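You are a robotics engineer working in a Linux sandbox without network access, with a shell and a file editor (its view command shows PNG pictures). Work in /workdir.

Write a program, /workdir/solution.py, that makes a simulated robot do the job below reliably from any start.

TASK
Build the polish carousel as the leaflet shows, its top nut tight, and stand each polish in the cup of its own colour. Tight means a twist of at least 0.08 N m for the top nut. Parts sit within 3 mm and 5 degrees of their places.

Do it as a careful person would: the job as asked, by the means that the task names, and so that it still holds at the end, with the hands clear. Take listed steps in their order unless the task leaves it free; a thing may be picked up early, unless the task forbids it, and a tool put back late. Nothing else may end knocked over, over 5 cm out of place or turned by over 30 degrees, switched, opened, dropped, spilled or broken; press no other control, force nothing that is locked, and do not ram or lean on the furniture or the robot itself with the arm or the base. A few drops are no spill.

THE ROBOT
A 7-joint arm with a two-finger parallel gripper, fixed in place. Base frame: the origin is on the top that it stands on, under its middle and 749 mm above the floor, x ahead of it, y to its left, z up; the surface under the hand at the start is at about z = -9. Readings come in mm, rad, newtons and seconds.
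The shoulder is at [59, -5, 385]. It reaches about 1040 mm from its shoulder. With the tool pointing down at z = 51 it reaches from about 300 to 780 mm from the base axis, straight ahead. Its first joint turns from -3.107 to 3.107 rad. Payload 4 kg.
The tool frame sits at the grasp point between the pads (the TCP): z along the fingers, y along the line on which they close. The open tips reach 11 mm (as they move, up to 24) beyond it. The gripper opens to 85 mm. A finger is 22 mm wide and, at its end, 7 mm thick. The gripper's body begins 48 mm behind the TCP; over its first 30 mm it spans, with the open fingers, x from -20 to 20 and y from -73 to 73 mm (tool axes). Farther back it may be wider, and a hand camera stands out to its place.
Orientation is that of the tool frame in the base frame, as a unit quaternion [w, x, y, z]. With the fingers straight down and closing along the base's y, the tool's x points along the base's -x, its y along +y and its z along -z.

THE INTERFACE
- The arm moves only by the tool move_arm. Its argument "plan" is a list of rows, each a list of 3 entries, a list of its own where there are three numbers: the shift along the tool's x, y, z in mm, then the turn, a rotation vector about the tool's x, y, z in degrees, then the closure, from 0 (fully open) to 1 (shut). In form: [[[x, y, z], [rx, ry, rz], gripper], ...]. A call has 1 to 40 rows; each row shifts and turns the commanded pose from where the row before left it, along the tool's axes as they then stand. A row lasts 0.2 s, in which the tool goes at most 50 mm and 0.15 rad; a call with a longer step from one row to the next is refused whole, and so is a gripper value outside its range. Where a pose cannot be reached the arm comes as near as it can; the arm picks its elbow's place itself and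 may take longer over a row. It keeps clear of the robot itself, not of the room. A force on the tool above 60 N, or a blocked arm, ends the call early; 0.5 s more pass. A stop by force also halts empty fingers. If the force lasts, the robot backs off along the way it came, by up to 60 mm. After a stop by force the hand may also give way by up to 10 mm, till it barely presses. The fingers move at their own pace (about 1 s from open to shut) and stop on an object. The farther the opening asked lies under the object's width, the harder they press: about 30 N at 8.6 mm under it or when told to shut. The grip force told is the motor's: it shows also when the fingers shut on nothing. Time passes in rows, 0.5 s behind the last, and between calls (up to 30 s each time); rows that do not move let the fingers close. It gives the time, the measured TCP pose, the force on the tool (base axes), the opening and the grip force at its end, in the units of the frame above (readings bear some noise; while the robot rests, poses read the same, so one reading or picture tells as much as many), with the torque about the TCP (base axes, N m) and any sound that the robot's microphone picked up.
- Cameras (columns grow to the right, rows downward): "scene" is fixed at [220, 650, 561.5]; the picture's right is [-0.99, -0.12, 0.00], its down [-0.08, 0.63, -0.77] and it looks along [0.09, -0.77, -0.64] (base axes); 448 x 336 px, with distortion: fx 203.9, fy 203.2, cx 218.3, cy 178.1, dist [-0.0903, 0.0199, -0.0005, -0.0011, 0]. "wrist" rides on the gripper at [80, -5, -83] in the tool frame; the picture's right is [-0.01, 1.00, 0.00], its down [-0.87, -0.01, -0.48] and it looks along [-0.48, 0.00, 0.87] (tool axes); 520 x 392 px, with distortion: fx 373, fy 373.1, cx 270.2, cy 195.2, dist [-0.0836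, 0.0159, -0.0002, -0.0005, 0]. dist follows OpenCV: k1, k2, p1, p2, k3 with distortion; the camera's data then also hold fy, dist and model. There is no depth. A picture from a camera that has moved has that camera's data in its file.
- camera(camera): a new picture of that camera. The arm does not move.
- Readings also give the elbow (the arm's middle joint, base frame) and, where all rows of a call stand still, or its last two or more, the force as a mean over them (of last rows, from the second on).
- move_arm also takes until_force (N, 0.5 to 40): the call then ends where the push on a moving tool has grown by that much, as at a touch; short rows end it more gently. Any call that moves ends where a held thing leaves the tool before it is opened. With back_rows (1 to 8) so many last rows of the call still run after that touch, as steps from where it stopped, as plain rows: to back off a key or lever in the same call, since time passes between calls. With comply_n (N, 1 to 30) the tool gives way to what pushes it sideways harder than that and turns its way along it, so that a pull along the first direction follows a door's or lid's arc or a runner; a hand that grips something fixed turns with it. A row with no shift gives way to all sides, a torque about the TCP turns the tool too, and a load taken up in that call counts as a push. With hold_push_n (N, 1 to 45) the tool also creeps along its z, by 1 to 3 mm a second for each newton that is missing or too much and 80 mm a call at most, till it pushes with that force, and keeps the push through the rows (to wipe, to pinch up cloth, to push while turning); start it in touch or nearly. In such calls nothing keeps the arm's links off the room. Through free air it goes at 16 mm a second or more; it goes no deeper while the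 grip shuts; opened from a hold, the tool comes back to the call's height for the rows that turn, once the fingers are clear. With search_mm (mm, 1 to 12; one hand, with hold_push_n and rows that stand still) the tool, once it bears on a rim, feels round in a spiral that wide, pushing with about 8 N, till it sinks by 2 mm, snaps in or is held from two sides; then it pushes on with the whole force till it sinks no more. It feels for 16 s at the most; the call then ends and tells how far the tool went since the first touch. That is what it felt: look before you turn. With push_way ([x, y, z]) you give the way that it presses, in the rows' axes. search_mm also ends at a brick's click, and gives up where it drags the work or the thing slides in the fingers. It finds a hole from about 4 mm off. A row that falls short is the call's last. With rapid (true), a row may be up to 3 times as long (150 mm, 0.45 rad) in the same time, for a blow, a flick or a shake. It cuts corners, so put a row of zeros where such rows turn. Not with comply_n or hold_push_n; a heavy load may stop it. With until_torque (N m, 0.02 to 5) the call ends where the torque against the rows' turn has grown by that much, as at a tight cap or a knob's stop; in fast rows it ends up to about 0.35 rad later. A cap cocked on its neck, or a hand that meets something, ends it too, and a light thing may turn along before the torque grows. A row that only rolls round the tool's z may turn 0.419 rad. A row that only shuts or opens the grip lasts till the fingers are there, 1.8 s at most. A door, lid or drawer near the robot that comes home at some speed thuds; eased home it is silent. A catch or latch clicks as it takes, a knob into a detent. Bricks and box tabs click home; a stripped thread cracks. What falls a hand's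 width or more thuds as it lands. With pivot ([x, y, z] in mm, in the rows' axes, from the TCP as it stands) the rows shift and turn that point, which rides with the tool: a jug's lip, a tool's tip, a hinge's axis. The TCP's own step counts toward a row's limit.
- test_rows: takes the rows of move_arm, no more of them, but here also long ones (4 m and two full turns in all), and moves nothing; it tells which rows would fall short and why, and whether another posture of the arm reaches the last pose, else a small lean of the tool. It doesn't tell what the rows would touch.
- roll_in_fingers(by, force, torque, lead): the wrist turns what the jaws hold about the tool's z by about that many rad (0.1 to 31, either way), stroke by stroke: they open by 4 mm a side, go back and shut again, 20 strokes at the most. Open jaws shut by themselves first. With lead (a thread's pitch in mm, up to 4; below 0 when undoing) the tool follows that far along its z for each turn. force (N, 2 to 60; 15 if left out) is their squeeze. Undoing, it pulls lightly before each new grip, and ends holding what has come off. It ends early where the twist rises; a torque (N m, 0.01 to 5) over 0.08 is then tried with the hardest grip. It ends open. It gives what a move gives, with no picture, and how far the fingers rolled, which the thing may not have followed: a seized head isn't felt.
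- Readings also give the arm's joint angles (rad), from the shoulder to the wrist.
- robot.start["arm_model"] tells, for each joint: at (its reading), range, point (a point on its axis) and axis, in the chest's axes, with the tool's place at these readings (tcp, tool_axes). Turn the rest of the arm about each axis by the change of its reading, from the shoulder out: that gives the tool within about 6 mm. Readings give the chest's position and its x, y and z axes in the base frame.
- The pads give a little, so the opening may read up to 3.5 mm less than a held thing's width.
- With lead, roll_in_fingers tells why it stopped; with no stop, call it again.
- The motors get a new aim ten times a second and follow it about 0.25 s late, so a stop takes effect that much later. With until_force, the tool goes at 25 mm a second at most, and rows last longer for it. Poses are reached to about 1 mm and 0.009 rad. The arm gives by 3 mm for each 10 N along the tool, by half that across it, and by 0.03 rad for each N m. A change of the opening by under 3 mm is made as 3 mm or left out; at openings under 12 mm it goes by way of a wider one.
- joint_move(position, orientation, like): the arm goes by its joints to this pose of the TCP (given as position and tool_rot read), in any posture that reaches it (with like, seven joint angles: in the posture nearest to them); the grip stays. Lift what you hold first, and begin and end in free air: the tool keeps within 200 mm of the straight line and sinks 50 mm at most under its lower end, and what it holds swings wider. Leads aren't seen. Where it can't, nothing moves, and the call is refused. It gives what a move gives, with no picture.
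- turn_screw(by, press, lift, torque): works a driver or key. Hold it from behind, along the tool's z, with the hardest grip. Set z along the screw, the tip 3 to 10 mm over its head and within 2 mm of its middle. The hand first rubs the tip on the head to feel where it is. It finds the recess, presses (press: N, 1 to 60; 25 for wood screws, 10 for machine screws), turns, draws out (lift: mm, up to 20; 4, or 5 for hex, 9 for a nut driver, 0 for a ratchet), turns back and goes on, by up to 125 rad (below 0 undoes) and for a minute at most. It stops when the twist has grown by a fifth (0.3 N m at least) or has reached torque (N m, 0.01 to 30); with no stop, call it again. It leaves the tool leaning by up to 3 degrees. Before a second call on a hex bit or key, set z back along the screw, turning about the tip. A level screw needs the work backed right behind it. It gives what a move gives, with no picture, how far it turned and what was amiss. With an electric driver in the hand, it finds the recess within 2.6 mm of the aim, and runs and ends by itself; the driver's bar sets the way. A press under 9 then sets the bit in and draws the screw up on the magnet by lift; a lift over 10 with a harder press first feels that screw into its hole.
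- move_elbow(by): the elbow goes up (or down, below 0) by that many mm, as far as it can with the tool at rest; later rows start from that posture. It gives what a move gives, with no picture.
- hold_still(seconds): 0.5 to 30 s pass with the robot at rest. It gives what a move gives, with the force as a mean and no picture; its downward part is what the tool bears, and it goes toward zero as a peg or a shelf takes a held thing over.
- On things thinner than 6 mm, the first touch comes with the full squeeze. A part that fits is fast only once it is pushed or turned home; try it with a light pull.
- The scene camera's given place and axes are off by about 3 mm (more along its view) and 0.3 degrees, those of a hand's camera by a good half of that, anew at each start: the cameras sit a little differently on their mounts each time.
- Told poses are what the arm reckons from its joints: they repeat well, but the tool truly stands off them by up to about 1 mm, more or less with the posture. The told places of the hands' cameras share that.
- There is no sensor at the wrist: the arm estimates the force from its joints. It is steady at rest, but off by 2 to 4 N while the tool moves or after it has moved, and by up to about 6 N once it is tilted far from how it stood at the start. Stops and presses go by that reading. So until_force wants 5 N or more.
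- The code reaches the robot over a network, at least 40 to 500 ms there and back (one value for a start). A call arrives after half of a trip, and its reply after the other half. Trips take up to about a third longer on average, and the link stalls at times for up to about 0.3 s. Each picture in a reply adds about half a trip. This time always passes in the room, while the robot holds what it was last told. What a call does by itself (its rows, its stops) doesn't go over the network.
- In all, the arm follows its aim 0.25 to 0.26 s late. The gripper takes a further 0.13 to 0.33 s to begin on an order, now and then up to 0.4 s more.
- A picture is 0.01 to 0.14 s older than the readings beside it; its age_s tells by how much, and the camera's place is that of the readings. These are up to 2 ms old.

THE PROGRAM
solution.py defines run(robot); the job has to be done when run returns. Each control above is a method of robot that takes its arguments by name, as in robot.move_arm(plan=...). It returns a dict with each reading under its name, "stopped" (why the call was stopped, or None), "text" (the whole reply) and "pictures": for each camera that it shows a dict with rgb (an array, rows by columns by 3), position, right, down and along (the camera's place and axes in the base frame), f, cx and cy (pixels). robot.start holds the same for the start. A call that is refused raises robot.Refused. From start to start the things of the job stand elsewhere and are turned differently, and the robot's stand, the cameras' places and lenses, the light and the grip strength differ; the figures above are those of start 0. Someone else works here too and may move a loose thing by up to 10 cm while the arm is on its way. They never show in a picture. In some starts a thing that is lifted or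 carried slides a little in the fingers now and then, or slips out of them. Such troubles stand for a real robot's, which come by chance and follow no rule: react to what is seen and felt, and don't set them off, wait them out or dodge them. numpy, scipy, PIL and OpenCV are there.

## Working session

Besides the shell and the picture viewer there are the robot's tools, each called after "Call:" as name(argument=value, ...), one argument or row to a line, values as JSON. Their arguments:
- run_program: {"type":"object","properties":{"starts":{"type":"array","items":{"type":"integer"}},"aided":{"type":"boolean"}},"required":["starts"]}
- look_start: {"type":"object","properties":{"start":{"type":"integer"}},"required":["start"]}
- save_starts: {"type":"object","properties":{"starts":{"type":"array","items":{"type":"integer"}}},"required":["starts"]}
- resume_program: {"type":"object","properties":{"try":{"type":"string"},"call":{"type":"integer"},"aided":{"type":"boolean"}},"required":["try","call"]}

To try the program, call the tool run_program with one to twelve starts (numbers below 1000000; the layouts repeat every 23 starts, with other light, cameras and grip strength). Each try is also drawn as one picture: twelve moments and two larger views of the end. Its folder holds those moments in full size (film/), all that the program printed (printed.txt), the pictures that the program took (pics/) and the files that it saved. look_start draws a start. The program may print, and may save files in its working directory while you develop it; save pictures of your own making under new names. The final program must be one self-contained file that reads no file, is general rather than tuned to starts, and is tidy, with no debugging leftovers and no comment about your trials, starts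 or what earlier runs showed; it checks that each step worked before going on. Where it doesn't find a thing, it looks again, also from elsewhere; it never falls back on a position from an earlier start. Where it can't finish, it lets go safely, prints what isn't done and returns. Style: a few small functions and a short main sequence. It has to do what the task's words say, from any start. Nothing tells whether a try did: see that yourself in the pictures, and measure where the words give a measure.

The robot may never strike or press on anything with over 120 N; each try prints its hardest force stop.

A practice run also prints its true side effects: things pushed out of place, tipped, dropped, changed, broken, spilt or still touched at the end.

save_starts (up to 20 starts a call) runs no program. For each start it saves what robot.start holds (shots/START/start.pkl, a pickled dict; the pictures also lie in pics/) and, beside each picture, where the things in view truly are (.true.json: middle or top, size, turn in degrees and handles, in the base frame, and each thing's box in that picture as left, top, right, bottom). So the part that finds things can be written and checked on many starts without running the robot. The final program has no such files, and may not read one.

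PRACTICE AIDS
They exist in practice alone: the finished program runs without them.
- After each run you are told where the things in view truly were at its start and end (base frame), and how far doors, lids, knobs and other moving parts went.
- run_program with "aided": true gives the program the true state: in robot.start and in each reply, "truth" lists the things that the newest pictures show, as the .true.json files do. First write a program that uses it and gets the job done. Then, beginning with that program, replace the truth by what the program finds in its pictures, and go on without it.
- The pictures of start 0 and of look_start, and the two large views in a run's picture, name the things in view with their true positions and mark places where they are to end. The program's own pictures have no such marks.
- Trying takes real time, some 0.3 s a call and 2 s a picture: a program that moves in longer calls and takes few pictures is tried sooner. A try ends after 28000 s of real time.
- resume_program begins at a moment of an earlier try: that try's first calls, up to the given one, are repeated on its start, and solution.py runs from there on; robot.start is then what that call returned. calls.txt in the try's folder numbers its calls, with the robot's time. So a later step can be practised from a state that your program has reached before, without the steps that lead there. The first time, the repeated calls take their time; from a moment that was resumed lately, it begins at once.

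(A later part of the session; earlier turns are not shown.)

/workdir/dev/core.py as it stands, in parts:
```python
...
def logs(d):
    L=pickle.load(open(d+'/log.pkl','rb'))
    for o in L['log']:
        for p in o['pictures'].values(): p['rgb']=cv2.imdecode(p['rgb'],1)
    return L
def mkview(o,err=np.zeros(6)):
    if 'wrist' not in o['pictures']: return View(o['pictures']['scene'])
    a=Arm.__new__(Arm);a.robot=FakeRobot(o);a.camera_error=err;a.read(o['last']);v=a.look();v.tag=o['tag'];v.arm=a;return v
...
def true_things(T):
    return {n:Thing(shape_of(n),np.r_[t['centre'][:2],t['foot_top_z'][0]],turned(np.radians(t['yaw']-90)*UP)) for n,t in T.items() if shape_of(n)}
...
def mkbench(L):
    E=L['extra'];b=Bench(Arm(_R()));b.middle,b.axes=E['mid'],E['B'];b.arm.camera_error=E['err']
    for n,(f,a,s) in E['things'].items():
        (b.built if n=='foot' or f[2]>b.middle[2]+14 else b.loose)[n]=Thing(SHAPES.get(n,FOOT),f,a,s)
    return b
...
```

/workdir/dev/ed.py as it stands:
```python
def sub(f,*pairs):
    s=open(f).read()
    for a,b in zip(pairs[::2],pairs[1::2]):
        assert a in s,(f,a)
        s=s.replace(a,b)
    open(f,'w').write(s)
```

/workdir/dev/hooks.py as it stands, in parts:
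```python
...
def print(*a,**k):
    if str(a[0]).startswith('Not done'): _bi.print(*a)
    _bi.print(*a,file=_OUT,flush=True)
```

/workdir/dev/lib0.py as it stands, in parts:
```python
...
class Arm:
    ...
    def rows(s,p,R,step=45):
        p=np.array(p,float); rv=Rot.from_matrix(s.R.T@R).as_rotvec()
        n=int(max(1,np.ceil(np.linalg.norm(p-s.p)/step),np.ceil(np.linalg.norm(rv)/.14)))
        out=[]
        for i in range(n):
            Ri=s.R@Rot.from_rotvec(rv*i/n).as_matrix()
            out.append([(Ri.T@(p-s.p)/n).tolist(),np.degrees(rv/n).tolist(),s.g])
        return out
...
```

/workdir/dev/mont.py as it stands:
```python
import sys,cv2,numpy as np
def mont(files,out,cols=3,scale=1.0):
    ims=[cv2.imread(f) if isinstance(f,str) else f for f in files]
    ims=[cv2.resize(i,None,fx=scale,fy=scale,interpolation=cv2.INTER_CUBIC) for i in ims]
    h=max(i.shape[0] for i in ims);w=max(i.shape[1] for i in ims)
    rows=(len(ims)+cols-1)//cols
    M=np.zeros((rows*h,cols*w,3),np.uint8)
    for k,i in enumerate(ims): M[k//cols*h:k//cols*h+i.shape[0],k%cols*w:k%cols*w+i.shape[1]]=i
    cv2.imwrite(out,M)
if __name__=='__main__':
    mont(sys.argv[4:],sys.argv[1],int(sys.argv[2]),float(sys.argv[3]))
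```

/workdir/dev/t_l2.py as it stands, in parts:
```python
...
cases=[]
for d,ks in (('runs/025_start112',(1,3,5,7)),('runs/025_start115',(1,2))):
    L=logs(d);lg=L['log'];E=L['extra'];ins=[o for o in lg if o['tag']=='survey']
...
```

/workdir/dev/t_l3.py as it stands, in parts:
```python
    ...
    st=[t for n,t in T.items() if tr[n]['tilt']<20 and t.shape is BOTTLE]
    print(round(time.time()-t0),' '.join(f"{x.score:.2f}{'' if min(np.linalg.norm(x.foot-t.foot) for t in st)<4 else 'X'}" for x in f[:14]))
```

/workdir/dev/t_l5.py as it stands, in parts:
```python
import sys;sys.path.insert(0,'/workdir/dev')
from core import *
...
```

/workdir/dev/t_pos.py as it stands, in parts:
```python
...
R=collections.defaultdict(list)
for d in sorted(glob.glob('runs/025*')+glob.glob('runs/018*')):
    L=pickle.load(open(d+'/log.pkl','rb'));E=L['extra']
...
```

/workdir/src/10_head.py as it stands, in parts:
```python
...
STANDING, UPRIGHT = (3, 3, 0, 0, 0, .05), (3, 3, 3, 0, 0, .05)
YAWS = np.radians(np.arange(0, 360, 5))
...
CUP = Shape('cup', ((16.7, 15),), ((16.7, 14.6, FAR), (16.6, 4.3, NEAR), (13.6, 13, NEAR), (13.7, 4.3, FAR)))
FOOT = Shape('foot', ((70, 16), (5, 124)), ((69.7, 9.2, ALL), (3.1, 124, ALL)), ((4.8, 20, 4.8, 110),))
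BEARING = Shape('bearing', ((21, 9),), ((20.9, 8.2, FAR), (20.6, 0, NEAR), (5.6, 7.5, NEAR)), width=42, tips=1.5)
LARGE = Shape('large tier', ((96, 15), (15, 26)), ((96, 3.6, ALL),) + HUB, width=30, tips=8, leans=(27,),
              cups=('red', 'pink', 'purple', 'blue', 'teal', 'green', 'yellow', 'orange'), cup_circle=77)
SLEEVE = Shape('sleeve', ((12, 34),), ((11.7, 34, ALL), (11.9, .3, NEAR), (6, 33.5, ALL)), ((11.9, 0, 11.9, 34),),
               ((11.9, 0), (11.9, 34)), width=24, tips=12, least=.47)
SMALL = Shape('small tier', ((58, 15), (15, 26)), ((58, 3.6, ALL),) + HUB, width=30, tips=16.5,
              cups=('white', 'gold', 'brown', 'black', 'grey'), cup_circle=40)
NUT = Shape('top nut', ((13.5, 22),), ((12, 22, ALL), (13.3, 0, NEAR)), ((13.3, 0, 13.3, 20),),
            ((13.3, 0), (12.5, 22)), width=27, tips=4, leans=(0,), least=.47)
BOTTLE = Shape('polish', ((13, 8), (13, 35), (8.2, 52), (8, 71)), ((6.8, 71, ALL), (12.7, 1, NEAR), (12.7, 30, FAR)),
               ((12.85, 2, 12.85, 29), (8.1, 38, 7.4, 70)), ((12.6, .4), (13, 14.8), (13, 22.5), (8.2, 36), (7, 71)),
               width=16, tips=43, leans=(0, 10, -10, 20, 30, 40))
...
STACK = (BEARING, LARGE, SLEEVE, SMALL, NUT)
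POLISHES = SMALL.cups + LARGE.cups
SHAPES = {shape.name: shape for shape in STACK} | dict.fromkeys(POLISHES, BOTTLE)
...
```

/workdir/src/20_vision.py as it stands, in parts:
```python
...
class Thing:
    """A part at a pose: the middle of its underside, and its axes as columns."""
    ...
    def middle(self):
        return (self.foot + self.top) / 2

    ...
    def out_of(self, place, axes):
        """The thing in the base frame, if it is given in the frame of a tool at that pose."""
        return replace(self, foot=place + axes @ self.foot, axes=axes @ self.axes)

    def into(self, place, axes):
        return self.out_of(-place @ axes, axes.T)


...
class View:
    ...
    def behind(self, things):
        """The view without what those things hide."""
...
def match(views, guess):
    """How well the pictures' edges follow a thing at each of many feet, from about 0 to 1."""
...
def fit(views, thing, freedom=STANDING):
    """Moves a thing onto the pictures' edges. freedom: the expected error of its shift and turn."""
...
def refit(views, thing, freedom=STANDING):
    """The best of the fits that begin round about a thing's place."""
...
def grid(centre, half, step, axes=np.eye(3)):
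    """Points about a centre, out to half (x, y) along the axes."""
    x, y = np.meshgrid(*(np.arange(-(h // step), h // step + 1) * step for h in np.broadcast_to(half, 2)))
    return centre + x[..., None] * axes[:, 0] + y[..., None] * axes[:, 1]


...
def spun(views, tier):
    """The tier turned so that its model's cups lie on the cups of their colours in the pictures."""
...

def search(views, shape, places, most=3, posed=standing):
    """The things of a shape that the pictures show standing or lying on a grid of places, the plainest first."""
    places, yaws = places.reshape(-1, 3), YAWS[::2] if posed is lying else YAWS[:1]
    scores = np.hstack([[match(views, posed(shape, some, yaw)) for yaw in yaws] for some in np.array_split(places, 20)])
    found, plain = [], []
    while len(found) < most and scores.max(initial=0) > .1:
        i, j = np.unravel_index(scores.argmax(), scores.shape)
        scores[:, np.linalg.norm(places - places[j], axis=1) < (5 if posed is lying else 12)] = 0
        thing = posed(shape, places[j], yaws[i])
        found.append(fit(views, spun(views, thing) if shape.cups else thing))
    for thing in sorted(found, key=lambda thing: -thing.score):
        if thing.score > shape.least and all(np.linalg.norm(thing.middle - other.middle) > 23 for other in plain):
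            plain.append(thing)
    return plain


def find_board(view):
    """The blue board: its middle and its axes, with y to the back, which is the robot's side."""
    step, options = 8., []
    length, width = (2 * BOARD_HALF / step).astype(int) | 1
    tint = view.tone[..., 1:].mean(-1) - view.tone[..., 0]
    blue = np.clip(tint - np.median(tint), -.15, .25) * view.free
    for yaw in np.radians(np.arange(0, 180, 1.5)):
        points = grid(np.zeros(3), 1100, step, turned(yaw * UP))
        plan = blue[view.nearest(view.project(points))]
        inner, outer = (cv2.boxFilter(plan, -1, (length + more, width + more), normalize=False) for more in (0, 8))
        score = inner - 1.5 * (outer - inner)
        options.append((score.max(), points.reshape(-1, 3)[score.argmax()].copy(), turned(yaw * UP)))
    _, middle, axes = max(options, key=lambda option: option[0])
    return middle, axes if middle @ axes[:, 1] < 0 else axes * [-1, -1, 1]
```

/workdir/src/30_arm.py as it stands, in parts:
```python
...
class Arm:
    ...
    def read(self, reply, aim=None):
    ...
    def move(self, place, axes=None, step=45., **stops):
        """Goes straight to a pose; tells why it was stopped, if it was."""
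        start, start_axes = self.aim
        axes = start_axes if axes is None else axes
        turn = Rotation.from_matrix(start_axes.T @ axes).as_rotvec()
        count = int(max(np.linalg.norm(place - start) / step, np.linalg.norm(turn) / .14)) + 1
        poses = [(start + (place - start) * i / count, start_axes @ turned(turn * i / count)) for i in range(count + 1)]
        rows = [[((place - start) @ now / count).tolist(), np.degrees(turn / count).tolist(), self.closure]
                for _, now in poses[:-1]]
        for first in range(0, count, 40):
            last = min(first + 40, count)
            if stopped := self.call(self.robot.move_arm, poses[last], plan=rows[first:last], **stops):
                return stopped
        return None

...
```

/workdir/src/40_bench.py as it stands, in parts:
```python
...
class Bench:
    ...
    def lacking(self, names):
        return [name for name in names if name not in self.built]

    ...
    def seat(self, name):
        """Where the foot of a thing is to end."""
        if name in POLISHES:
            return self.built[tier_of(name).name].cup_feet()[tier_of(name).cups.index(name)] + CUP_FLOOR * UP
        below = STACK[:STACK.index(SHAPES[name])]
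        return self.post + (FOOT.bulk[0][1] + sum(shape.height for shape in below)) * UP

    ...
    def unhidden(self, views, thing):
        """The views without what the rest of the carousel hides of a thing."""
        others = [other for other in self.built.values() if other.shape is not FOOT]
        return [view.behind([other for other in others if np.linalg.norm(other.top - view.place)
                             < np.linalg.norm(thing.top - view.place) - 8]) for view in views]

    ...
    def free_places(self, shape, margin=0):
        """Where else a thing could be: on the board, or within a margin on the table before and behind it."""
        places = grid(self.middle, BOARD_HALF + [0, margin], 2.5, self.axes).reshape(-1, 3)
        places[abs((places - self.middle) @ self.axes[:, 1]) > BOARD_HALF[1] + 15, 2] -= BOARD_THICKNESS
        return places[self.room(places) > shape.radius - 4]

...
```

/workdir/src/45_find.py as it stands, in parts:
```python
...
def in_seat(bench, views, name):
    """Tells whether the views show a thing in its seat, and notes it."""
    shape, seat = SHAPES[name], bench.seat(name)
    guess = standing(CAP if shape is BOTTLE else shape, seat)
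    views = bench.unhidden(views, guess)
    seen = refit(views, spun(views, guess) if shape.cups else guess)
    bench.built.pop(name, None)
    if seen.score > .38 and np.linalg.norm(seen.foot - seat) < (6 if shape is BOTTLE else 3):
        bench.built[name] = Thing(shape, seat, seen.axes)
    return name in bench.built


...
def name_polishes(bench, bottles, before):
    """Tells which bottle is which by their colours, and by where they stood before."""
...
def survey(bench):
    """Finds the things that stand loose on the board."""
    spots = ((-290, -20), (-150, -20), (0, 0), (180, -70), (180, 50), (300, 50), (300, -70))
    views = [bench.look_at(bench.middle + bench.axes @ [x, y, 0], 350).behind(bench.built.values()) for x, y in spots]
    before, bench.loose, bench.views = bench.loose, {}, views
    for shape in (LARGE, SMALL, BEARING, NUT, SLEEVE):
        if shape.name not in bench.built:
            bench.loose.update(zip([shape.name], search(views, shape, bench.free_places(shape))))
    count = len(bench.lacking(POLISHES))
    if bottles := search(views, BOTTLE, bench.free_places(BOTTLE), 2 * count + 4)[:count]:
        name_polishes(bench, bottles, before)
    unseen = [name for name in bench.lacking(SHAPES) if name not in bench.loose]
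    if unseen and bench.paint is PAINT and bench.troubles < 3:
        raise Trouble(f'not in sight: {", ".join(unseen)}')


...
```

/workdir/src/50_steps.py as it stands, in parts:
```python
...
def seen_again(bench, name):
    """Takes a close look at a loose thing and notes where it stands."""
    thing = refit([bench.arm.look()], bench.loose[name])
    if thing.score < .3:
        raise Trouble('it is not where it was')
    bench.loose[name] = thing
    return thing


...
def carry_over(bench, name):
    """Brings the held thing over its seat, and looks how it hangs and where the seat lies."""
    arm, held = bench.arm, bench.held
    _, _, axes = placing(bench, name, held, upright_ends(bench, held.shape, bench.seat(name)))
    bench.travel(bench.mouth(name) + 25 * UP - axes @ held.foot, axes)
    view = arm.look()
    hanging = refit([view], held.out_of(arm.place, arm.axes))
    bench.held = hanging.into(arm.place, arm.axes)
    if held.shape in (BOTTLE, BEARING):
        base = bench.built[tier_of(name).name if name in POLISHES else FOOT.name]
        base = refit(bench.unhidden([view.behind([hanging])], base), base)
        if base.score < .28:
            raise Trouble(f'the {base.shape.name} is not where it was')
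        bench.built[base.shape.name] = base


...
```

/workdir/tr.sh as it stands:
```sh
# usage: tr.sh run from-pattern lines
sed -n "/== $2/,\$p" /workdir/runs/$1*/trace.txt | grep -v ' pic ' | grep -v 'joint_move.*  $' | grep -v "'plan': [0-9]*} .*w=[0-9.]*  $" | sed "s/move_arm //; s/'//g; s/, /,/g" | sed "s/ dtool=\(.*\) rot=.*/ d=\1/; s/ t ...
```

View /workdir/tmp/a.png

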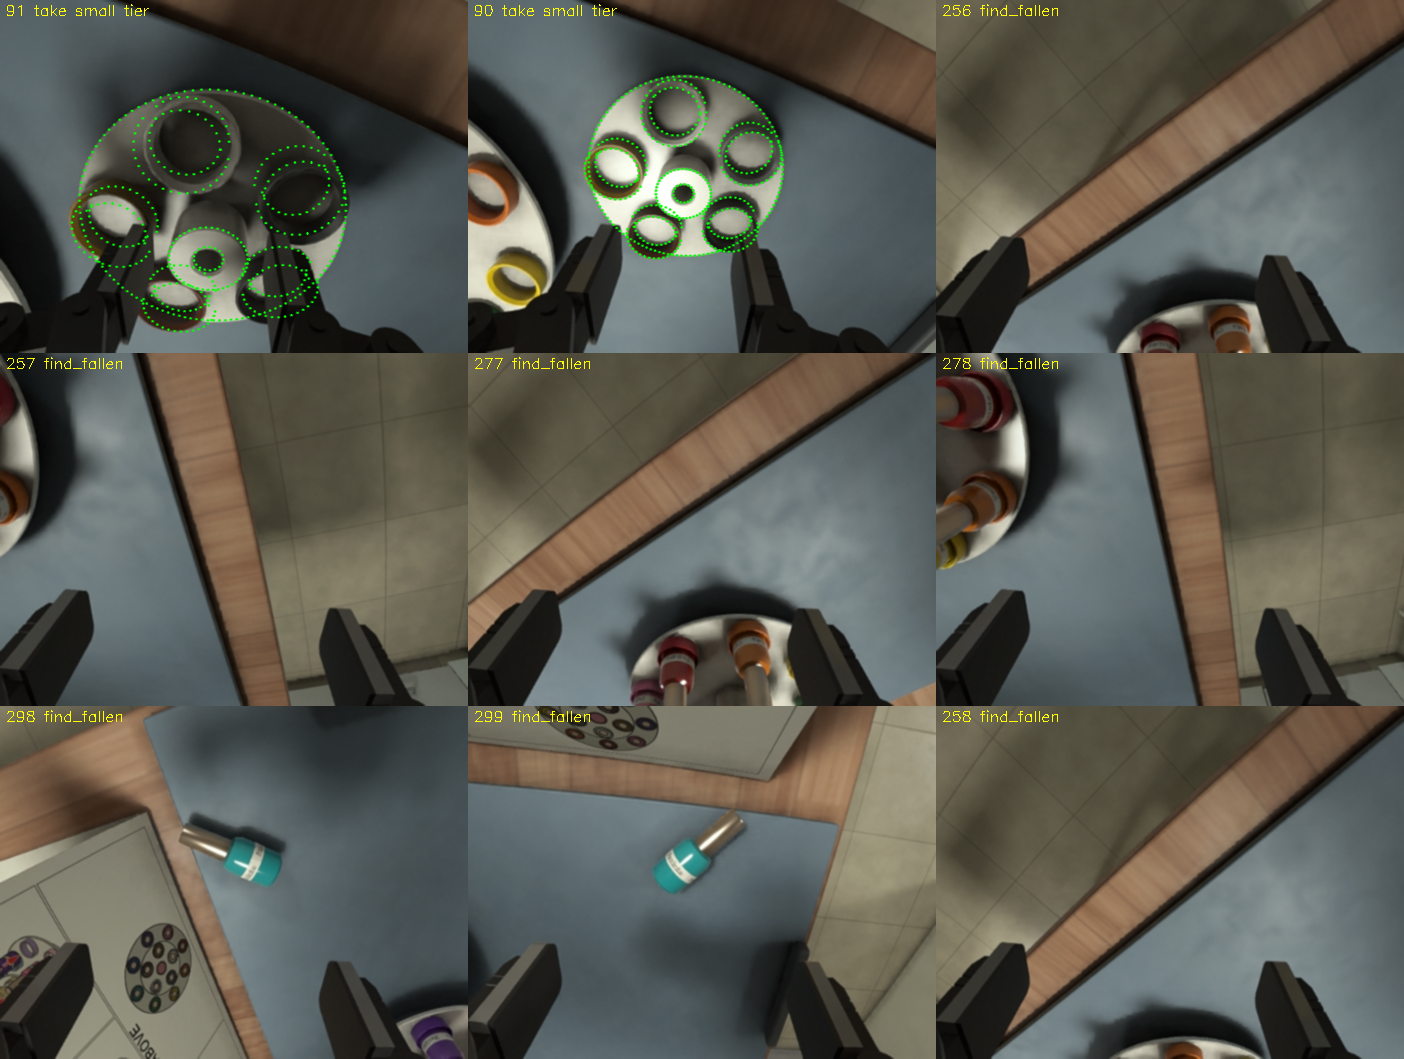

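```bash
cd /workdir && python - <<'E'
import glob,re,collections,numpy as np
R=collections.defaultdict(list)
for f in glob.glob('runs/02[4-7]*/trace.txt')+glob.glob('runs/018*/trace.txt'):
    k=0
    for l in open(f):
        if l.startswith('=='): tag=l.split()[1];k=0
        m=re.match(r'\s+(re)?fit (.*) [SU] s=([\d.]+)',l)
        if m and tag in('take','carry_over','confirm','inspect'): k+=1;R[tag,m[2],k if tag in('take','confirm') else 0].append(float(m[3]))
for k in sorted(R): v=np.sort(R[k]);print(k,len(v),v[:7] if k[:2]!=('inspect','polish') else np.histogram(v,np.arange(.2,.6,.03))[0],np.median(v))
E
cat > dev/t_b.py <<'E'
import sys;sys.path.insert(0,'/workdir/dev')
from core import *
for d in sorted(glob.glob('runs/02[57]*')+glob.glob('runs/018*')):
    L=logs(d);E=L['extra'];os_=[o for o in L['log'] if o['tag']=='survey'][:7]
    b=mkbench(L);b.built={'foot':b.built['foot']};b.loose={}
    vs=[mkview(o,E['err']).behind(b.built.values()) for o in os_]
    for s in (LARGE,SMALL,BEARING): b.loose[s.name]=search(vs,s,b.free_places(s))[0]
    f=search(vs,replace(BOTTLE,least=0),b.free_places(BOTTLE),30)
    st=[t for t in true_things({t['name']:t for o in os_ for t in o['truth']}).values() if t.shape is BOTTLE]
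    b.loose.update(enumerate(f[:13]));o=[]
    for s in (NUT,SLEEVE):
        g=search(vs,replace(s,least=0),b.free_places(s));b.loose[s.name]=g[0];o.append(np.array([x.score for x in g]))
    print(d[-3:],' '.join(f"{x.score:.2f}{'' if min(np.linalg.norm(x.foot-t.foot) for t in st)<4 else 'X'}" for x in f[11:15]),*o)
E
python dev/t_b.py
```

```text
('carry_over', 'bearing', 0) 13 [0.21 0.63 0.63 0.66 0.66 0.66 0.68] 0.68
('carry_over', 'foot', 0) 13 [0.54 0.58 0.6  0.62 0.64 0.66 0.67] 0.67
('carry_over', 'large tier', 0) 115 [0.37 0.42 0.42 0.46 0.46 0.46 0.47] 0.61
('carry_over', 'polish', 0) 165 [0.21 0.24 0.25 0.27 0.29 0.29 0.3 ] 0.47
('carry_over', 'sleeve', 0) 13 [0.36 0.37 0.37 0.38 0.38 0.38 0.41] 0.41
('carry_over', 'small tier', 0) 76 [0.29 0.36 0.37 0.38 0.39 0.39 0.41] 0.475
('carry_over', 'top nut', 0) 13 [0.37 0.44 0.44 0.44 0.45 0.46 0.47] 0.47
('confirm', 'bearing', 1) 13 [0.53 0.54 0.59 0.6  0.63 0.64 0.64] 0.64
('confirm', 'large tier', 1) 13 [0.52 0.55 0.58 0.58 0.59 0.6  0.6 ] 0.6
('confirm', 'polish', 1) 177 [0. 0. 0. 0. 0. 0. 0.] 0.61
('confirm', 'polish', 2) 12 [0.16 0.18 0.2  0.21 0.21 0.22 0.22] 0.22
('confirm', 'sleeve', 1) 14 [0.   0.49 0.51 0.51 0.51 0.51 0.51] 0.51
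('confirm', 'sleeve', 2) 2 [0.52 0.55] 0.535
('confirm', 'small tier', 1) 13 [0.48 0.52 0.53 0.53 0.55 0.55 0.55] 0.55
('confirm', 'top nut', 1) 13 [0.36 0.37 0.41 0.45 0.47 0.48 0.48] 0.48
('confirm', 'top nut', 2) 2 [0.61 0.63] 0.62
('inspect', 'large tier', 0) 98 [0.57 0.59 0.59 0.6  0.6  0.6  0.6 ] 0.67
('inspect', 'polish', 0) 763 [ 30  18   8   1   0   0  11  10  44  34  72 110 157] 0.56
('inspect', 'small tier', 0) 87 [0.43 0.44 0.45 0.45 0.46 0.46 0.46] 0.52
('take', 'bearing', 1) 24 [0.08 0.45 0.49 0.5  0.51 0.52 0.52] 0.54
('take', 'bearing', 2) 23 [0.17 0.46 0.46 0.46 0.48 0.48 0.49] 0.53
('take', 'foot', 1) 1 [0.7] 0.7
('take', 'large tier', 1) 20 [0.52 0.53 0.54 0.55 0.55 0.57 0.57] 0.59
('take', 'large tier', 2) 20 [0.42 0.43 0.44 0.45 0.48 0.5  0.51] 0.51
('take', 'polish', 1) 254 [0.39 0.43 0.44 0.44 0.44 0.45 0.45] 0.59
('take', 'polish', 2) 254 [0.35 0.38 0.38 0.39 0.39 0.4  0.41] 0.52
('take', 'sleeve', 1) 25 [0.03 0.04 0.36 0.46 0.5  0.52 0.52] 0.57
('take', 'sleeve', 2) 23 [0.29 0.38 0.39 0.4  0.4  0.41 0.42] 0.47
('take', 'small tier', 1) 22 [0.57 0.57 0.57 0.58 0.58 0.59 0.59] 0.61
('take', 'small tier', 2) 22 [0.29 0.3  0.3  0.38 0.39 0.41 0.43] 0.495
('take', 'top nut', 1) 20 [0.42 0.43 0.44 0.44 0.45 0.45 0.47] 0.48
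('take', 'top nut', 2) 20 [0.37 0.38 0.39 0.39 0.39 0.4  0.41] 0.43
105 0.44 0.42 0.34X 0.27X [0.63 0.35] [0.68 0.15]
106 0.50 0.50 0.35X 0.27X [0.75 0.39] [0.7  0.15]
107 0.50 0.49 0.42X 0.27X [0.7  0.26] [0.7  0.21]
108 0.50 0.47 0.40X 0.22X [0.61 0.35 0.21] [0.64 0.22 0.17]
109 0.45 0.44 0.37X 0.31X [0.64 0.31 0.3 ] [0.66 0.21]
110 0.42 0.40 0.30X 0.21X [0.56 0.39 0.27] [0.63 0.22 0.17]
111 0.48 0.47 0.41X 0.23X [0.58 0.41 0.24] [0.65 0.17 0.16]
112 0.48 0.45 0.39X 0.32X [0.71 0.29 0.15] [0.62 0.18 0.15]
113 0.50 0.47 0.37X 0.25X [0.68 0.38 0.31] [0.66 0.23]
114 0.47 0.46 0.35X 0.26X [0.76 0.29 0.27] [0.61 0.32]
115 0.49 0.46 0.42X 0.22X [0.69 0.33 0.15] [0.63 0.23 0.15]
116 0.53 0.47 0.34X 0.25X [0.7  0.43 0.17] [0.66 0.22 0.17]
117 0.47 0.47 0.34X 0.28X [0.73 0.39 0.21] [0.7  0.19]
118 0.48 0.46 0.34X 0.20X [0.71 0.33 0.16] [0.64 0.24 0.13]
103 0.45 0.44 0.39X 0.21X [0.68 0.37] [0.56 0.17]
104 0.47 0.44 0.41X 0.28X [0.69 0.32 0.23] [0.65 0.19 0.18]
```

```bash
cd /workdir && cat > dev/t_b.py <<'E'
import sys;sys.path.insert(0,'/workdir/dev')
from core import *
for d in sorted(glob.glob('runs/02[57]*')+glob.glob('runs/018*')):
    L=logs(d);E=L['extra'];os_=[o for o in L['log'] if o['tag']=='survey'][:7]
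    b=mkbench(L);b.built={'foot':b.built['foot']};b.loose={}
    vs=[mkview(o,E['err']).behind(b.built.values()) for o in os_]
    for s in (LARGE,SMALL,BEARING,NUT,SLEEVE): b.loose[s.name]=search(vs,s,b.free_places(s))[0]
    T=[b.loose[NUT.name],b.loose['sleeve']]+search(vs,BOTTLE,b.free_places(BOTTLE),30)[:13]
    M=np.array([[max([x.score for x in search(vs,replace(s,least=0),grid(t.foot,12,2.5),3)]+[0]) for s in (NUT,SLEEVE,BOTTLE)] for t in T])
    B=M[2:];i=B[:,0].argmax();j=B[:,1].argmax()
    print(d[-3:],'on nut',M[0],'on sleeve',M[1],'nut/bottle',B[i,[0,2]],'sleeve/bottle',B[j,1:],'max lead',(B[:,:2]-B[:,2:]).max(0))
E
python dev/t_b.py; grep -B12 -A3 'refit bearing S s=0.\(17\|21\)' runs/0{18,24,25,26,27}*/trace.txt | grep 'TRUE\|refit\|TROUB' | cut -c1-170
```

```text
105 on nut [0.63 0.25 0.27] on sleeve [0.26 0.68 0.34] nut/bottle [0.39 0.47] sleeve/bottle [0.43 0.59] max lead [-0.06 -0.08]
106 on nut [0.75 0.24 0.27] on sleeve [0.39 0.7  0.35] nut/bottle [0.36 0.58] sleeve/bottle [0.42 0.6 ] max lead [-0.16 -0.11]
107 on nut [0.7  0.26 0.25] on sleeve [0.26 0.7  0.42] nut/bottle [0.38 0.54] sleeve/bottle [0.43 0.61] max lead [-0.13 -0.11]
108 on nut [0.61 0.2  0.22] on sleeve [0.34 0.64 0.4 ] nut/bottle [0.41 0.56] sleeve/bottle [0.44 0.56] max lead [-0.1  -0.11]
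109 on nut [0.63 0.21 0.26] on sleeve [0.34 0.66 0.37] nut/bottle [0.36 0.45] sleeve/bottle [0.41 0.55] max lead [-0.1 -0.1]
110 on nut [0.55 0.21 0.2 ] on sleeve [0.37 0.63 0.33] nut/bottle [0.37 0.58] sleeve/bottle [0.4  0.58] max lead [-0.09 -0.02]
111 on nut [0.58 0.26 0.26] on sleeve [0.37 0.65 0.41] nut/bottle [0.41 0.61] sleeve/bottle [0.4  0.61] max lead [-0.15 -0.1 ]
112 on nut [0.71 0.16 0.27] on sleeve [0.32 0.62 0.39] nut/bottle [0.4  0.55] sleeve/bottle [0.42 0.55] max lead [-0.11 -0.1 ]
113 on nut [0.68 0.2  0.21] on sleeve [0.38 0.66 0.37] nut/bottle [0.38 0.52] sleeve/bottle [0.4  0.52] max lead [-0.14 -0.11]
114 on nut [0.76 0.28 0.26] on sleeve [0.38 0.61 0.37] nut/bottle [0.39 0.51] sleeve/bottle [0.42 0.51] max lead [-0.11 -0.09]
115 on nut [0.69 0.25 0.21] on sleeve [0.33 0.63 0.42] nut/bottle [0.39 0.62] sleeve/bottle [0.45 0.62] max lead [-0.11 -0.09]
116 on nut [0.7  0.24 0.25] on sleeve [0.43 0.66 0.34] nut/bottle [0.38 0.63] sleeve/bottle [0.47 0.63] max lead [-0.12 -0.09]
117 on nut [0.73 0.26 0.26] on sleeve [0.39 0.69 0.35] nut/bottle [0.4  0.58] sleeve/bottle [0.44 0.58] max lead [-0.1 -0.1]
118 on nut [0.71 0.23 0.22] on sleeve [0.38 0.64 0.34] nut/bottle [0.36 0.56] sleeve/bottle [0.43 0.56] max lead [-0.11 -0.11]
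103 on nut [0.68 0.2  0.27] on sleeve [0.37 0.56 0.36] nut/bottle [0.42 0.46] sleeve/bottle [0.44 0.66] max lead [-0.04 -0.08]
104 on nut [0.69 0.29 0.28] on sleeve [0.33 0.65 0.41] nut/bottle [0.45 0.61] sleeve/bottle [0.46 0.61] max lead [-0.09 -0.08]
runs/026_start112/trace.txt-    refit bearing S s=0.58 at=[828.5, -49.8, 3.9] dtool=[1.1, 0.2, 0.4] rot=[-0.0, 0.0, 0.0] local=[-25.5, 0.6, 77.8]
runs/026_start112/trace.txt-      TRUE bronze bearing [816.0, -108.0, 8.0] d 60 tilt 0
runs/026_start112/trace.txt:    refit bearing S s=0.17 at=[832.6, -52.8, 3.9] dtool=[4.1, 2.7, 1.5] rot=[-0.0, 0.0, 0.0] local=[-2.5, 3.2, 26.9]
runs/026_start112/trace.txt-TROUBLE it is not where it was
```

```bash
cd /workdir && python - <<'E'
import sys;sys.path.insert(0,'dev')
from ed import sub
s=open('src/20_vision.py').read()
a=s.index('def search(');b=s.index('def find_board(')
s=s[:a]+'''def apart(things):
    """The things, the plainest first, without those that claim the place of a plainer one."""
    kept = []
    for thing in sorted(things, key=lambda thing: -thing.score):
        if all(np.linalg.norm((thing.middle - other.middle)[:2]) > 23 for other in kept):
            kept.append(thing)
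    return kept


def search(views, shape, places, most=3, posed=standing):
    """The things of a shape that the pictures show standing or lying on a grid of places, the plainest first.

    A lying thing has to show edges both along and across it, which the straight edges of the board don't.
    """
    places, yaws, parts, spacing = places.reshape(-1, 3), YAWS[:1], [shape], 12
    if posed is lying:
        yaws, parts, spacing = YAWS[::2], [replace(shape, walls=()), replace(shape, bands=())], 5
    scores = np.hstack([np.min([[match(views, posed(part, some, yaw)) for yaw in yaws] for part in parts], 0)
                        for some in np.array_split(places, 20)])
    found = []
    while len(found) < most and scores.max(initial=0) > .1:
        i, j = np.unravel_index(scores.argmax(), scores.shape)
        scores[:, np.linalg.norm(places - places[j], axis=1) < spacing] = 0
        thing = posed(shape, places[j], yaws[i])
        found.append(fit(views, spun(views, thing) if shape.cups else thing))
    return apart(thing for thing in found if thing.score > shape.least)


'''+s[b:]
open('src/20_vision.py','w').write(s)
sub('src/45_find.py',
'''    for shape in (LARGE, SMALL, BEARING, NUT, SLEEVE):
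        if shape.name not in bench.built:
            bench.loose.update(zip([shape.name], search(views, shape, bench.free_places(shape))))
    count = len(bench.lacking(POLISHES))
    if bottles := search(views, BOTTLE, bench.free_places(BOTTLE), 2 * count + 4)[:count]:
        name_polishes(bench, bottles, before)
''','''    for name in bench.lacking([LARGE.name, SMALL.name, BEARING.name]):
        bench.loose.update(zip([name], search(views, SHAPES[name], bench.free_places(SHAPES[name]))))
    count, parts = len(bench.lacking(POLISHES)), [SHAPES[name] for name in bench.lacking([SLEEVE.name, NUT.name])]
    found = apart(search(views, BOTTLE, bench.free_places(BOTTLE), 2 * count + 4)
                  + [thing for shape in parts for thing in search(views, shape, bench.free_places(shape))[:1]])
    bench.loose.update({thing.shape.name: thing for thing in found if thing.shape in parts})
    if bottles := [thing for thing in found if thing.shape is BOTTLE][:count]:
        name_polishes(bench, bottles, before)
''',"seen.score > .38","seen.score > .36")
sub('src/50_steps.py',"thing.score < .3:","thing.score < .24:","base.score < .28","base.score < .26")
E
cat > dev/t_c.py <<'E'
import sys;sys.path.insert(0,'/workdir/dev')
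from core import *
import collections
R=collections.defaultdict(list);SH={s.name:s for s in STACK+(FOOT,BOTTLE)}
for d in sorted(glob.glob('runs/02[567]*')):
    L=logs(d);E=L['extra'];lg=L['log'];b=mkbench(L);b.built={'foot':b.built['foot']}
    for o in lg:
        tag=(o['tag'] or '').split(' ',1)
        if tag[0]=='confirm' and tag[1] in SH and o.get('fits'): n,f,a,s=o['fits'][-1];b.built[n]=Thing(SH[n],b.seat(n),a)
        if tag[0]=='carry_over' and tag[1] in SH:
            n,f,a,s=o['fits'][0];h=Thing(SH[n],f,a);v=mkview(o,E['err']).behind([h])
            for bn in ('foot','large tier','small tier'):
                if bn in b.built:
                    t=b.built[bn];t2=replace(t,foot=t.foot+[25,20,0])
                    R[n,bn].append([refit(b.unhidden([v],x),x).score for x in (t,t2)])
for k,v in R.items(): print(k,np.min(v,0)[0].round(2),np.max(v,0)[1].round(2))
E
python dev/t_c.py &
cat > dev/t_l6.py <<'E'
import sys;sys.path.insert(0,'/workdir/dev')
from core import *
for d,n0 in (('runs/027_start103',1082),('runs/027_start103',1154),('runs/027_start103',965),('runs/026_start112',627),('runs/027_start104',340),('runs/025_start112',9999)):
    L=logs(d);lg=L['log'];E=L['extra'];os_=[o for o in lg if o['tag']=='survey' and o['n']<n0][-7:]
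    tr={t['name']:t for o in lg if o['n']<=os_[-1]['n'] for t in o['truth']}
    b=mkbench(L);b.built={'foot':b.built['foot']};b.loose={}
    for n,t in true_things(tr).items():
        if tr[n]['tilt']<20 or tr[n]['tilt']>170: (b.built if t.foot[2]>b.middle[2]+14 else b.loose)[n]=t
    sh=SLEEVE if n0==340 else BOTTLE
    vs=[mkview(o,E['err']).behind(b.built.values()).behind(b.loose.values()) for o in os_]
    t=time.time();f=search(vs,replace(sh,least=0),b.free_places(sh,55)[::2],16,lying)
    print(round(time.time()-t),[(x['name'][:5],x['centre']) for x in tr.values() if 170>x['tilt']>20],[(x.middle.round().tolist(),round(float(x.score),2)) for x in f[:5]])
E
python dev/t_l6.py; wait
```

```text
('bearing', 'foot') 0.54 0.12
('large tier', 'foot') 0.0 0.0
('sleeve', 'foot') 0.22 0.24
('sleeve', 'large tier') 0.56 0.14
('small tier', 'foot') 0.19 0.32
('small tier', 'large tier') 0.6 0.16
('top nut', 'foot') 0.18 0.28
('top nut', 'large tier') 0.61 0.17
('top nut', 'small tier') 0.49 0.2
51 [('teal ', [270.0, 602.0, 23.0])] [([270.0, 602.0, 24.0], 0.62), ([630.0, 271.0, 24.0], 0.45), ([299.0, 584.0, 24.0], 0.41), ([209.0, 516.0, 12.0], 0.3), ([695.0, -14.0, 12.0], 0.27)]
50 [('teal ', [270.0, 602.0, 23.0])] [([270.0, 602.0, 24.0], 0.62), ([299.0, 584.0, 24.0], 0.41), ([695.0, -14.0, 12.0], 0.3), ([205.0, 520.0, 12.0], 0.27), ([204.0, 615.0, 12.0], 0.27)]
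53 [('teal ', [270.0, 602.0, 23.0]), ('gold ', [399.0, 641.0, 23.0])] [([270.0, 602.0, 24.0], 0.64), ([400.0, 642.0, 24.0], 0.57), ([391.0, 609.0, 24.0], 0.42), ([681.0, 84.0, 12.0], 0.3), ([207.0, 516.0, 12.0], 0.28)]
56 [('grey ', [441.0, 245.0, 17.0])] [([441.0, 245.0, 17.0], 0.59), ([471.0, 261.0, 17.0], 0.43), ([556.0, 351.0, 5.0], 0.31), ([588.0, 317.0, 5.0], 0.27), ([626.0, 277.0, 5.0], 0.25)]
24 [('space', [619.0, -73.0, 20.0])] [([618.0, -73.0, 21.0], 0.59), ([567.0, -7.0, 21.0], 0.36), ([591.0, 67.0, 21.0], 0.34), ([614.0, -6.0, 21.0], 0.34), ([718.0, 536.0, 21.0], 0.34)]
50 [('grey ', [451.0, 224.0, 17.0]), ('brown', [382.0, 315.0, 17.0])] [([382.0, 315.0, 17.0], 0.59), ([410.0, 334.0, 17.0], 0.46), ([449.0, 225.0, 17.0], 0.4), ([483.0, 259.0, 17.0], 0.32), ([599.0, 306.0, 5.0], 0.27)]
```

```bash
cd /workdir && f(){ sed "s/move_arm //; s/'//g; s/, /,/g; s/ t=[0-9.]*//; s/ Mz=[-0-9.]*//; s/ rot=.*local/ local/" | cut -c1-200; }; awk '/#86[2-9] /{p=1} /#873 /{p=0} p' runs/027_start104/trace.txt | f;  awk '/#16[1-9] /{p=1} /#170 /{p=0} p' runs/026_start115/trace.txt | f; grep -h -B3 'refit bearing S s=0.21\| fit bearing S s=0.21' runs/0{18,24,25,26,27}*/trace.txt | f; cat dev/t_slide.py; grep -h -A1 INHAND runs/02[67]*/trace.txt | grep -v '^--' | paste - - | sed 's/ at=.*dtool=/ /; s/ rot.*//; s/  */ /g' | python -c "
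import sys,re,numpy as np
for l in sys.stdin:
    v=[float(x) for x in re.findall(r'-?\d+\.?\d*',l)]
    if len(v)>=8 and (np.hypot(v[-3],v[-2])>1.6 or np.hypot(v[0],v[2])>2): print(l.strip())
"
```

```text
  #862 joint_move {like: [0.31,0.34,0.0,1.96,-0.1,0.68,0.42]} p=[457.8,146.4,267.8] F=[-0.6,2.0,-1.3] w=15.7  
  #863 {plan: 3} p=[457.7,147.4,142.7] F=[0.5,1.4,-1.0] w=15.7  
      TRUE green [459.0,148.0,110.0] d 208 tilt 1
  #864 pic 202 wrist
      INHAND [-0.1  0.3  1. ] 1
    refit polish S s=0.30 at=[463.8,151.5,74.1] dtool=[5.7,-0.3,1.0] local=[-4.6,0.9,68.9]
    refit large tier S s=0.67 at=[522.0,192.3,33.9] dtool=[-0.0,0.2,-0.0] local=[58.4,4.2,120.7]
== lower green
  #865 {plan: 3} p=[453.1,143.2,127.9] F=[0.4,0.7,-2.1] w=15.7  
  #866 {plan: 9,until_force: 8} p=[454.2,143.6,115.8] F=[0.9,1.8,1.5] w=15.7 stopped in row 8: TOUCH 
  #867 {plan: 5,until_force: 8} p=[453.8,143.8,115.4] F=[0.3,1.2,1.9] w=15.7 stopped in row 3: TOUCH 
  #868 {plan: 5,hold_push_n: 10,search_mm: 4,push_way: [-0.17,0.01,0.98]} p=[454.8,147.3,112.7] F=[0.1,0.6,6.7] w=15.7  {the tool went since the first touch: [0.8,3.5,-1.7]}
  #869 {plan: 4,until_force: 8} p=[457.6,148.9,112.7] F=[-0.2,0.2,3.7] w=15.7 stopped in row 4: TOUCH 
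  #870 {plan: 5,hold_push_n: 10,search_mm: 4,push_way: [-0.18,0.0,0.98]} p=[454.3,146.8,104.1] F=[1.0,0.6,2.4] w=15.7 stopped in row 5: it sank and bears again,or is held from two sides; the commanded
  #871 {plan: 1,until_force: 8} p=[454.3,146.8,103.7] F=[0.8,0.5,4.4] w=15.7  
  #872 {plan: 1} p=[454.3,146.8,103.8] F=[1.0,0.5,3.3] w=15.7  
== release
  #161 joint_move {like: [0.25,0.55,0.0,1.88,0.02,0.54,-0.06]} p=[526.2,116.1,201.6] F=[0.5,0.4,0.0] w=21.8  
  #162 {plan: 1} p=[526.6,116.1,195.1] F=[0.7,0.2,1.2] w=21.8  
      TRUE spacer sleeve [528.0,116.0,174.0] d 306 tilt 0
  #163 pic 29 wrist
      INHAND [1.  1.3 0.2] 0
    refit sleeve S s=0.41 at=[528.5,115.9,157.3] dtool=[0.8,1.7,0.1] local=[-4.8,0.8,37.6]
== lower sleeve
  #164 {plan: 2} p=[525.7,116.8,180.2] F=[-0.3,-1.6,-0.4] w=21.8  
  #165 {plan: 29,until_force: 8} p=[525.9,116.7,157.3] F=[0.4,0.4,1.8] w=21.8 stopped in row 10: TOUCH 
  #166 {plan: 22,until_force: 8} p=[526.0,116.7,157.4] F=[-0.2,1.4,0.9] w=21.8 stopped in row 3: TOUCH 
  #167 {plan: 5,hold_push_n: 10,search_mm: 4,push_way: [-0.17,0.0,0.98]} p=[525.2,117.1,98.1] F=[0.0,-1.1,1.2] w=21.8 stopped in row 5: it sank and bears again,or is held from two sides; the commanded
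  #168 {plan: 2,until_force: 8} p=[525.4,117.1,98.1] F=[-0.1,0.2,1.0] w=21.8 stopped in row 2: TOUCH 
  #169 {plan: 1} p=[525.4,117.1,98.1] F=[0.1,0.1,1.0] w=21.8  
== release
      TRUE bronze bearing [527.0,105.0,156.0] d 389 tilt 0
  #70 pic 18 wrist
      INHAND [ 2.6 -0.4  3.6] 0
    fit bearing S s=0.21 at=[521.9,104.0,152.1] dtool=[0.0,-0.3,0.0] local=[-10.2,-0.5,26.3]
import sys;sys.path.insert(0,'/workdir/dev')
from core import *
SH={s.name:s for s in STACK+(FOOT,BOTTLE,CUP)}
R={}
W=(3,3,3,.003,.1,.003)
for d in sys.argv[1:]:
    L=logs(d);lg=L['log']
    for i,o in enumerate(lg[:-1]):
        if o['tag'] and o['tag'].startswith('take') and lg[i+1]['tag'] and lg[i+1]['tag'].startswith('put'):
            v0,v1=mkview(o,L['extra']['err']),mkview(lg[i+1],L['extra']['err'])
            n,f,a,s=o['fits'][0];t=Thing(SH[n],f,a);h=t.into(v0.arm.place,v0.arm.axes)
            row=[]
            for v in v0,v1:
                g=fit([v],fit([v],h.out_of(v.arm.place,v.arm.axes)),W,v.arm.axes);q=g.into(v.arm.place,v.arm.axes)
                row+=[*(q.foot-h.foot)[[0,2]],np.degrees(Rotation.from_matrix(q.axes@h.axes.T).as_rotvec()[1]),g.score]
            g=h.out_of(v.arm.place,v.arm.axes)
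            row+=list(np.array(row[4:7])-row[:3])
            row+=[fit([v],replace(g,foot=g.foot-dz*UP)).score for dz in (-3,0,3,6,9)]
            R.setdefault(n,[]).append(row)
np.set_printoptions(precision=2,suppress=True,linewidth=200)
for n,r in R.items():
    print(n,len(r));print(' mean',np.mean(r,0));print(' sd  ',np.std(r,0))
    if n=='polish':print(' min ',np.min(r,0));print(' max ',np.max(r,0))
INHAND [0.3 0. 0.7] 1	 refit polish S s=0.34 [-4.2, -1.3, -0.8]
INHAND [1. 1.3 0.2] 0	 refit sleeve S s=0.41 [0.8, 1.7, 0.1]
INHAND [ 0.4 -0.3 -0.2] 0	 refit polish S s=0.34 [5.4, 0.3, 2.0]
INHAND [ 2.3 -0.8 -0. ] 0	 refit polish S s=0.47 [-0.1, -0.4, -0.0]
INHAND [-0.1 0.3 1. ] 1	 refit polish S s=0.30 [5.7, -0.3, 1.0]
```

```bash
cd /workdir && cat > dev/t_slide.py <<'E'
import sys;sys.path.insert(0,'/workdir/dev')
from core import *
SH={s.name:s for s in STACK+(FOOT,BOTTLE,CUP)}
C=[]
for d in sorted(glob.glob('runs/02[567]*')):
    L=logs(d);lg=L['log']
    for o,p in zip(lg,lg[1:]):
        if (o['tag'] or '').startswith('take') and (p['tag'] or '').startswith('carry'):
            v0,v1=mkview(o,L['extra']['err']),mkview(p,L['extra']['err'])
            n,f,a,s=o['fits'][0];g=Thing(SH[n],f,a).into(v0.arm.place,v0.arm.axes).out_of(v1.arm.place,v1.arm.axes)
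            base=fit([v1],g);rows=[]
            for dx,dz in ((0,0),(4,0),(-4,0),(0,5),(3,3),(-3,3)):
                q=replace(g,foot=g.foot-v1.arm.axes@[dx,0,dz]);A,B,D=fit([v1],q),refit([v1],q),refit([v1],q,UPRIGHT)
                rows.append([[x.score,np.hypot(*(x.foot-base.foot)[:2])] for x in (A,B,D)])
            C.append((n,rows))
pickle.dump(C,open('tmp/slide.pkl','wb'))
for n in ('polish','bearing','sleeve','top nut','small tier','large tier'):
    R=np.array([r for k,r in C if k==n]);print(n,len(R))
    for j,m in ((1,9),(1,0),(1,.08),(2,.08),(2,.12),(2,.16)):
        e=np.where(R[:,:,j,0]>R[:,:,0,0]+m,R[:,:,j,1],R[:,:,0,1]);print('  ',j,m,'>1.5',(e>1.5).mean(0),'>3.5',(e>3.5).mean(0))
E
time python dev/t_slide.py
```

```text
polish 153
   1 9 >1.5 [0.   0.89 0.86 0.77 0.87 0.69] >3.5 [0.   0.54 0.29 0.   0.58 0.01]
   1 0 >1.5 [0.03 0.05 0.05 0.97 0.22 0.23] >3.5 [0.03 0.03 0.05 0.16 0.09 0.07]
   1 0.08 >1.5 [0.   0.11 0.07 0.9  0.31 0.31] >3.5 [0.   0.08 0.06 0.05 0.16 0.01]
   2 0.08 >1.5 [0.03 0.15 0.07 0.52 0.16 0.21] >3.5 [0.01 0.05 0.04 0.03 0.04 0.02]
   2 0.12 >1.5 [0.01 0.2  0.09 0.63 0.22 0.24] >3.5 [0.   0.08 0.06 0.01 0.09 0.01]
   2 0.16 >1.5 [0.   0.25 0.12 0.7  0.28 0.33] >3.5 [0.   0.12 0.07 0.01 0.15 0.01]
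bearing 12
   1 9 >1.5 [0.   0.5  0.5  0.08 0.92 0.92] >3.5 [0.   0.33 0.17 0.   0.42 0.  ]
   1 0 >1.5 [0.08 0.08 0.08 0.83 0.33 0.92] >3.5 [0.08 0.   0.08 0.17 0.17 0.17]
   1 0.08 >1.5 [0.08 0.08 0.08 0.58 0.33 1.  ] >3.5 [0.08 0.   0.   0.17 0.25 0.08]
   2 0.08 >1.5 [0.08 0.08 0.08 0.08 0.08 0.08] >3.5 [0. 0. 0. 0. 0. 0.]
   2 0.12 >1.5 [0.08 0.08 0.08 0.08 0.08 0.08] >3.5 [0. 0. 0. 0. 0. 0.]
   2 0.16 >1.5 [0.08 0.08 0.08 0.08 0.08 0.08] >3.5 [0. 0. 0. 0. 0. 0.]
sleeve 12
   1 9 >1.5 [0.   1.   0.67 0.5  1.   0.83] >3.5 [0.   0.83 0.58 0.   0.58 0.  ]
   1 0 >1.5 [0.   0.   0.   1.   0.33 0.92] >3.5 [0.   0.   0.   0.33 0.   0.  ]
   1 0.08 >1.5 [0.   0.   0.   0.83 0.33 0.83] >3.5 [0.   0.   0.   0.17 0.   0.  ]
   2 0.08 >1.5 [0.25 0.25 0.25 0.17 0.25 0.17] >3.5 [0. 0. 0. 0. 0. 0.]
   2 0.12 >1.5 [0.25 0.25 0.17 0.17 0.25 0.25] >3.5 [0. 0. 0. 0. 0. 0.]
   2 0.16 >1.5 [0.17 0.25 0.17 0.17 0.25 0.25] >3.5 [0. 0. 0. 0. 0. 0.]
top nut 12
   1 9 >1.5 [0.   0.83 1.   0.83 1.   0.92] >3.5 [0.   0.58 0.17 0.   0.25 0.  ]
   1 0 >1.5 [0.   0.   0.   1.   0.67 0.92] >3.5 [0. 0. 0. 0. 0. 0.]
   1 0.08 >1.5 [0.   0.   0.08 1.   0.67 0.92] >3.5 [0. 0. 0. 0. 0. 0.]
   2 0.08 >1.5 [0.   0.08 0.08 0.67 0.25 0.33] >3.5 [0.   0.08 0.   0.   0.   0.  ]
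   2 0.12 >1.5 [0.   0.08 0.08 0.75 0.25 0.67] >3.5 [0.   0.08 0.   0.   0.   0.  ]
   2 0.16 >1.5 [0.   0.08 0.08 0.75 0.25 0.67] >3.5 [0.   0.08 0.   0.   0.   0.  ]
small tier 12
   1 9 >1.5 [0.   1.   0.92 0.   1.   1.  ] >3.5 [0.   0.75 0.42 0.   0.25 0.  ]
   1 0 >1.5 [0.   0.   0.   0.67 0.33 1.  ] >3.5 [0.   0.   0.   0.67 0.   0.  ]
   1 0.08 >1.5 [0.   0.08 0.08 0.   0.75 1.  ] >3.5 [0.   0.08 0.   0.   0.08 0.  ]
   2 0.08 >1.5 [0.   0.08 0.08 0.08 0.08 0.17] >3.5 [0.   0.08 0.   0.   0.   0.  ]
   2 0.12 >1.5 [0.   0.08 0.08 0.   0.08 0.17] >3.5 [0.   0.08 0.   0.   0.   0.  ]
   2 0.16 >1.5 [0.   0.08 0.08 0.   0.08 0.25] >3.5 [0.   0.08 0.   0.   0.   0.  ]
large tier 12
   1 9 >1.5 [0.  1.  1.  1.  1.  0.5] >3.5 [0.   0.08 0.25 0.   0.58 0.  ]
   1 0 >1.5 [0.   0.08 0.   1.   0.   0.83] >3.5 [0.   0.   0.   0.08 0.   0.17]
   1 0.08 >1.5 [0.   0.33 0.   1.   0.   0.5 ] >3.5 [0. 0. 0. 0. 0. 0.]
   2 0.08 >1.5 [0.   0.   0.   0.83 0.   0.25] >3.5 [0. 0. 0. 0. 0. 0.]
   2 0.12 >1.5 [0.   0.   0.   0.92 0.   0.33] >3.5 [0. 0. 0. 0. 0. 0.]
   2 0.16 >1.5 [0.   0.   0.   0.92 0.   0.42] >3.5 [0. 0. 0. 0. 0. 0.]
real	3m30.418s
user	3m30.083s
sys	0m0.460s
```

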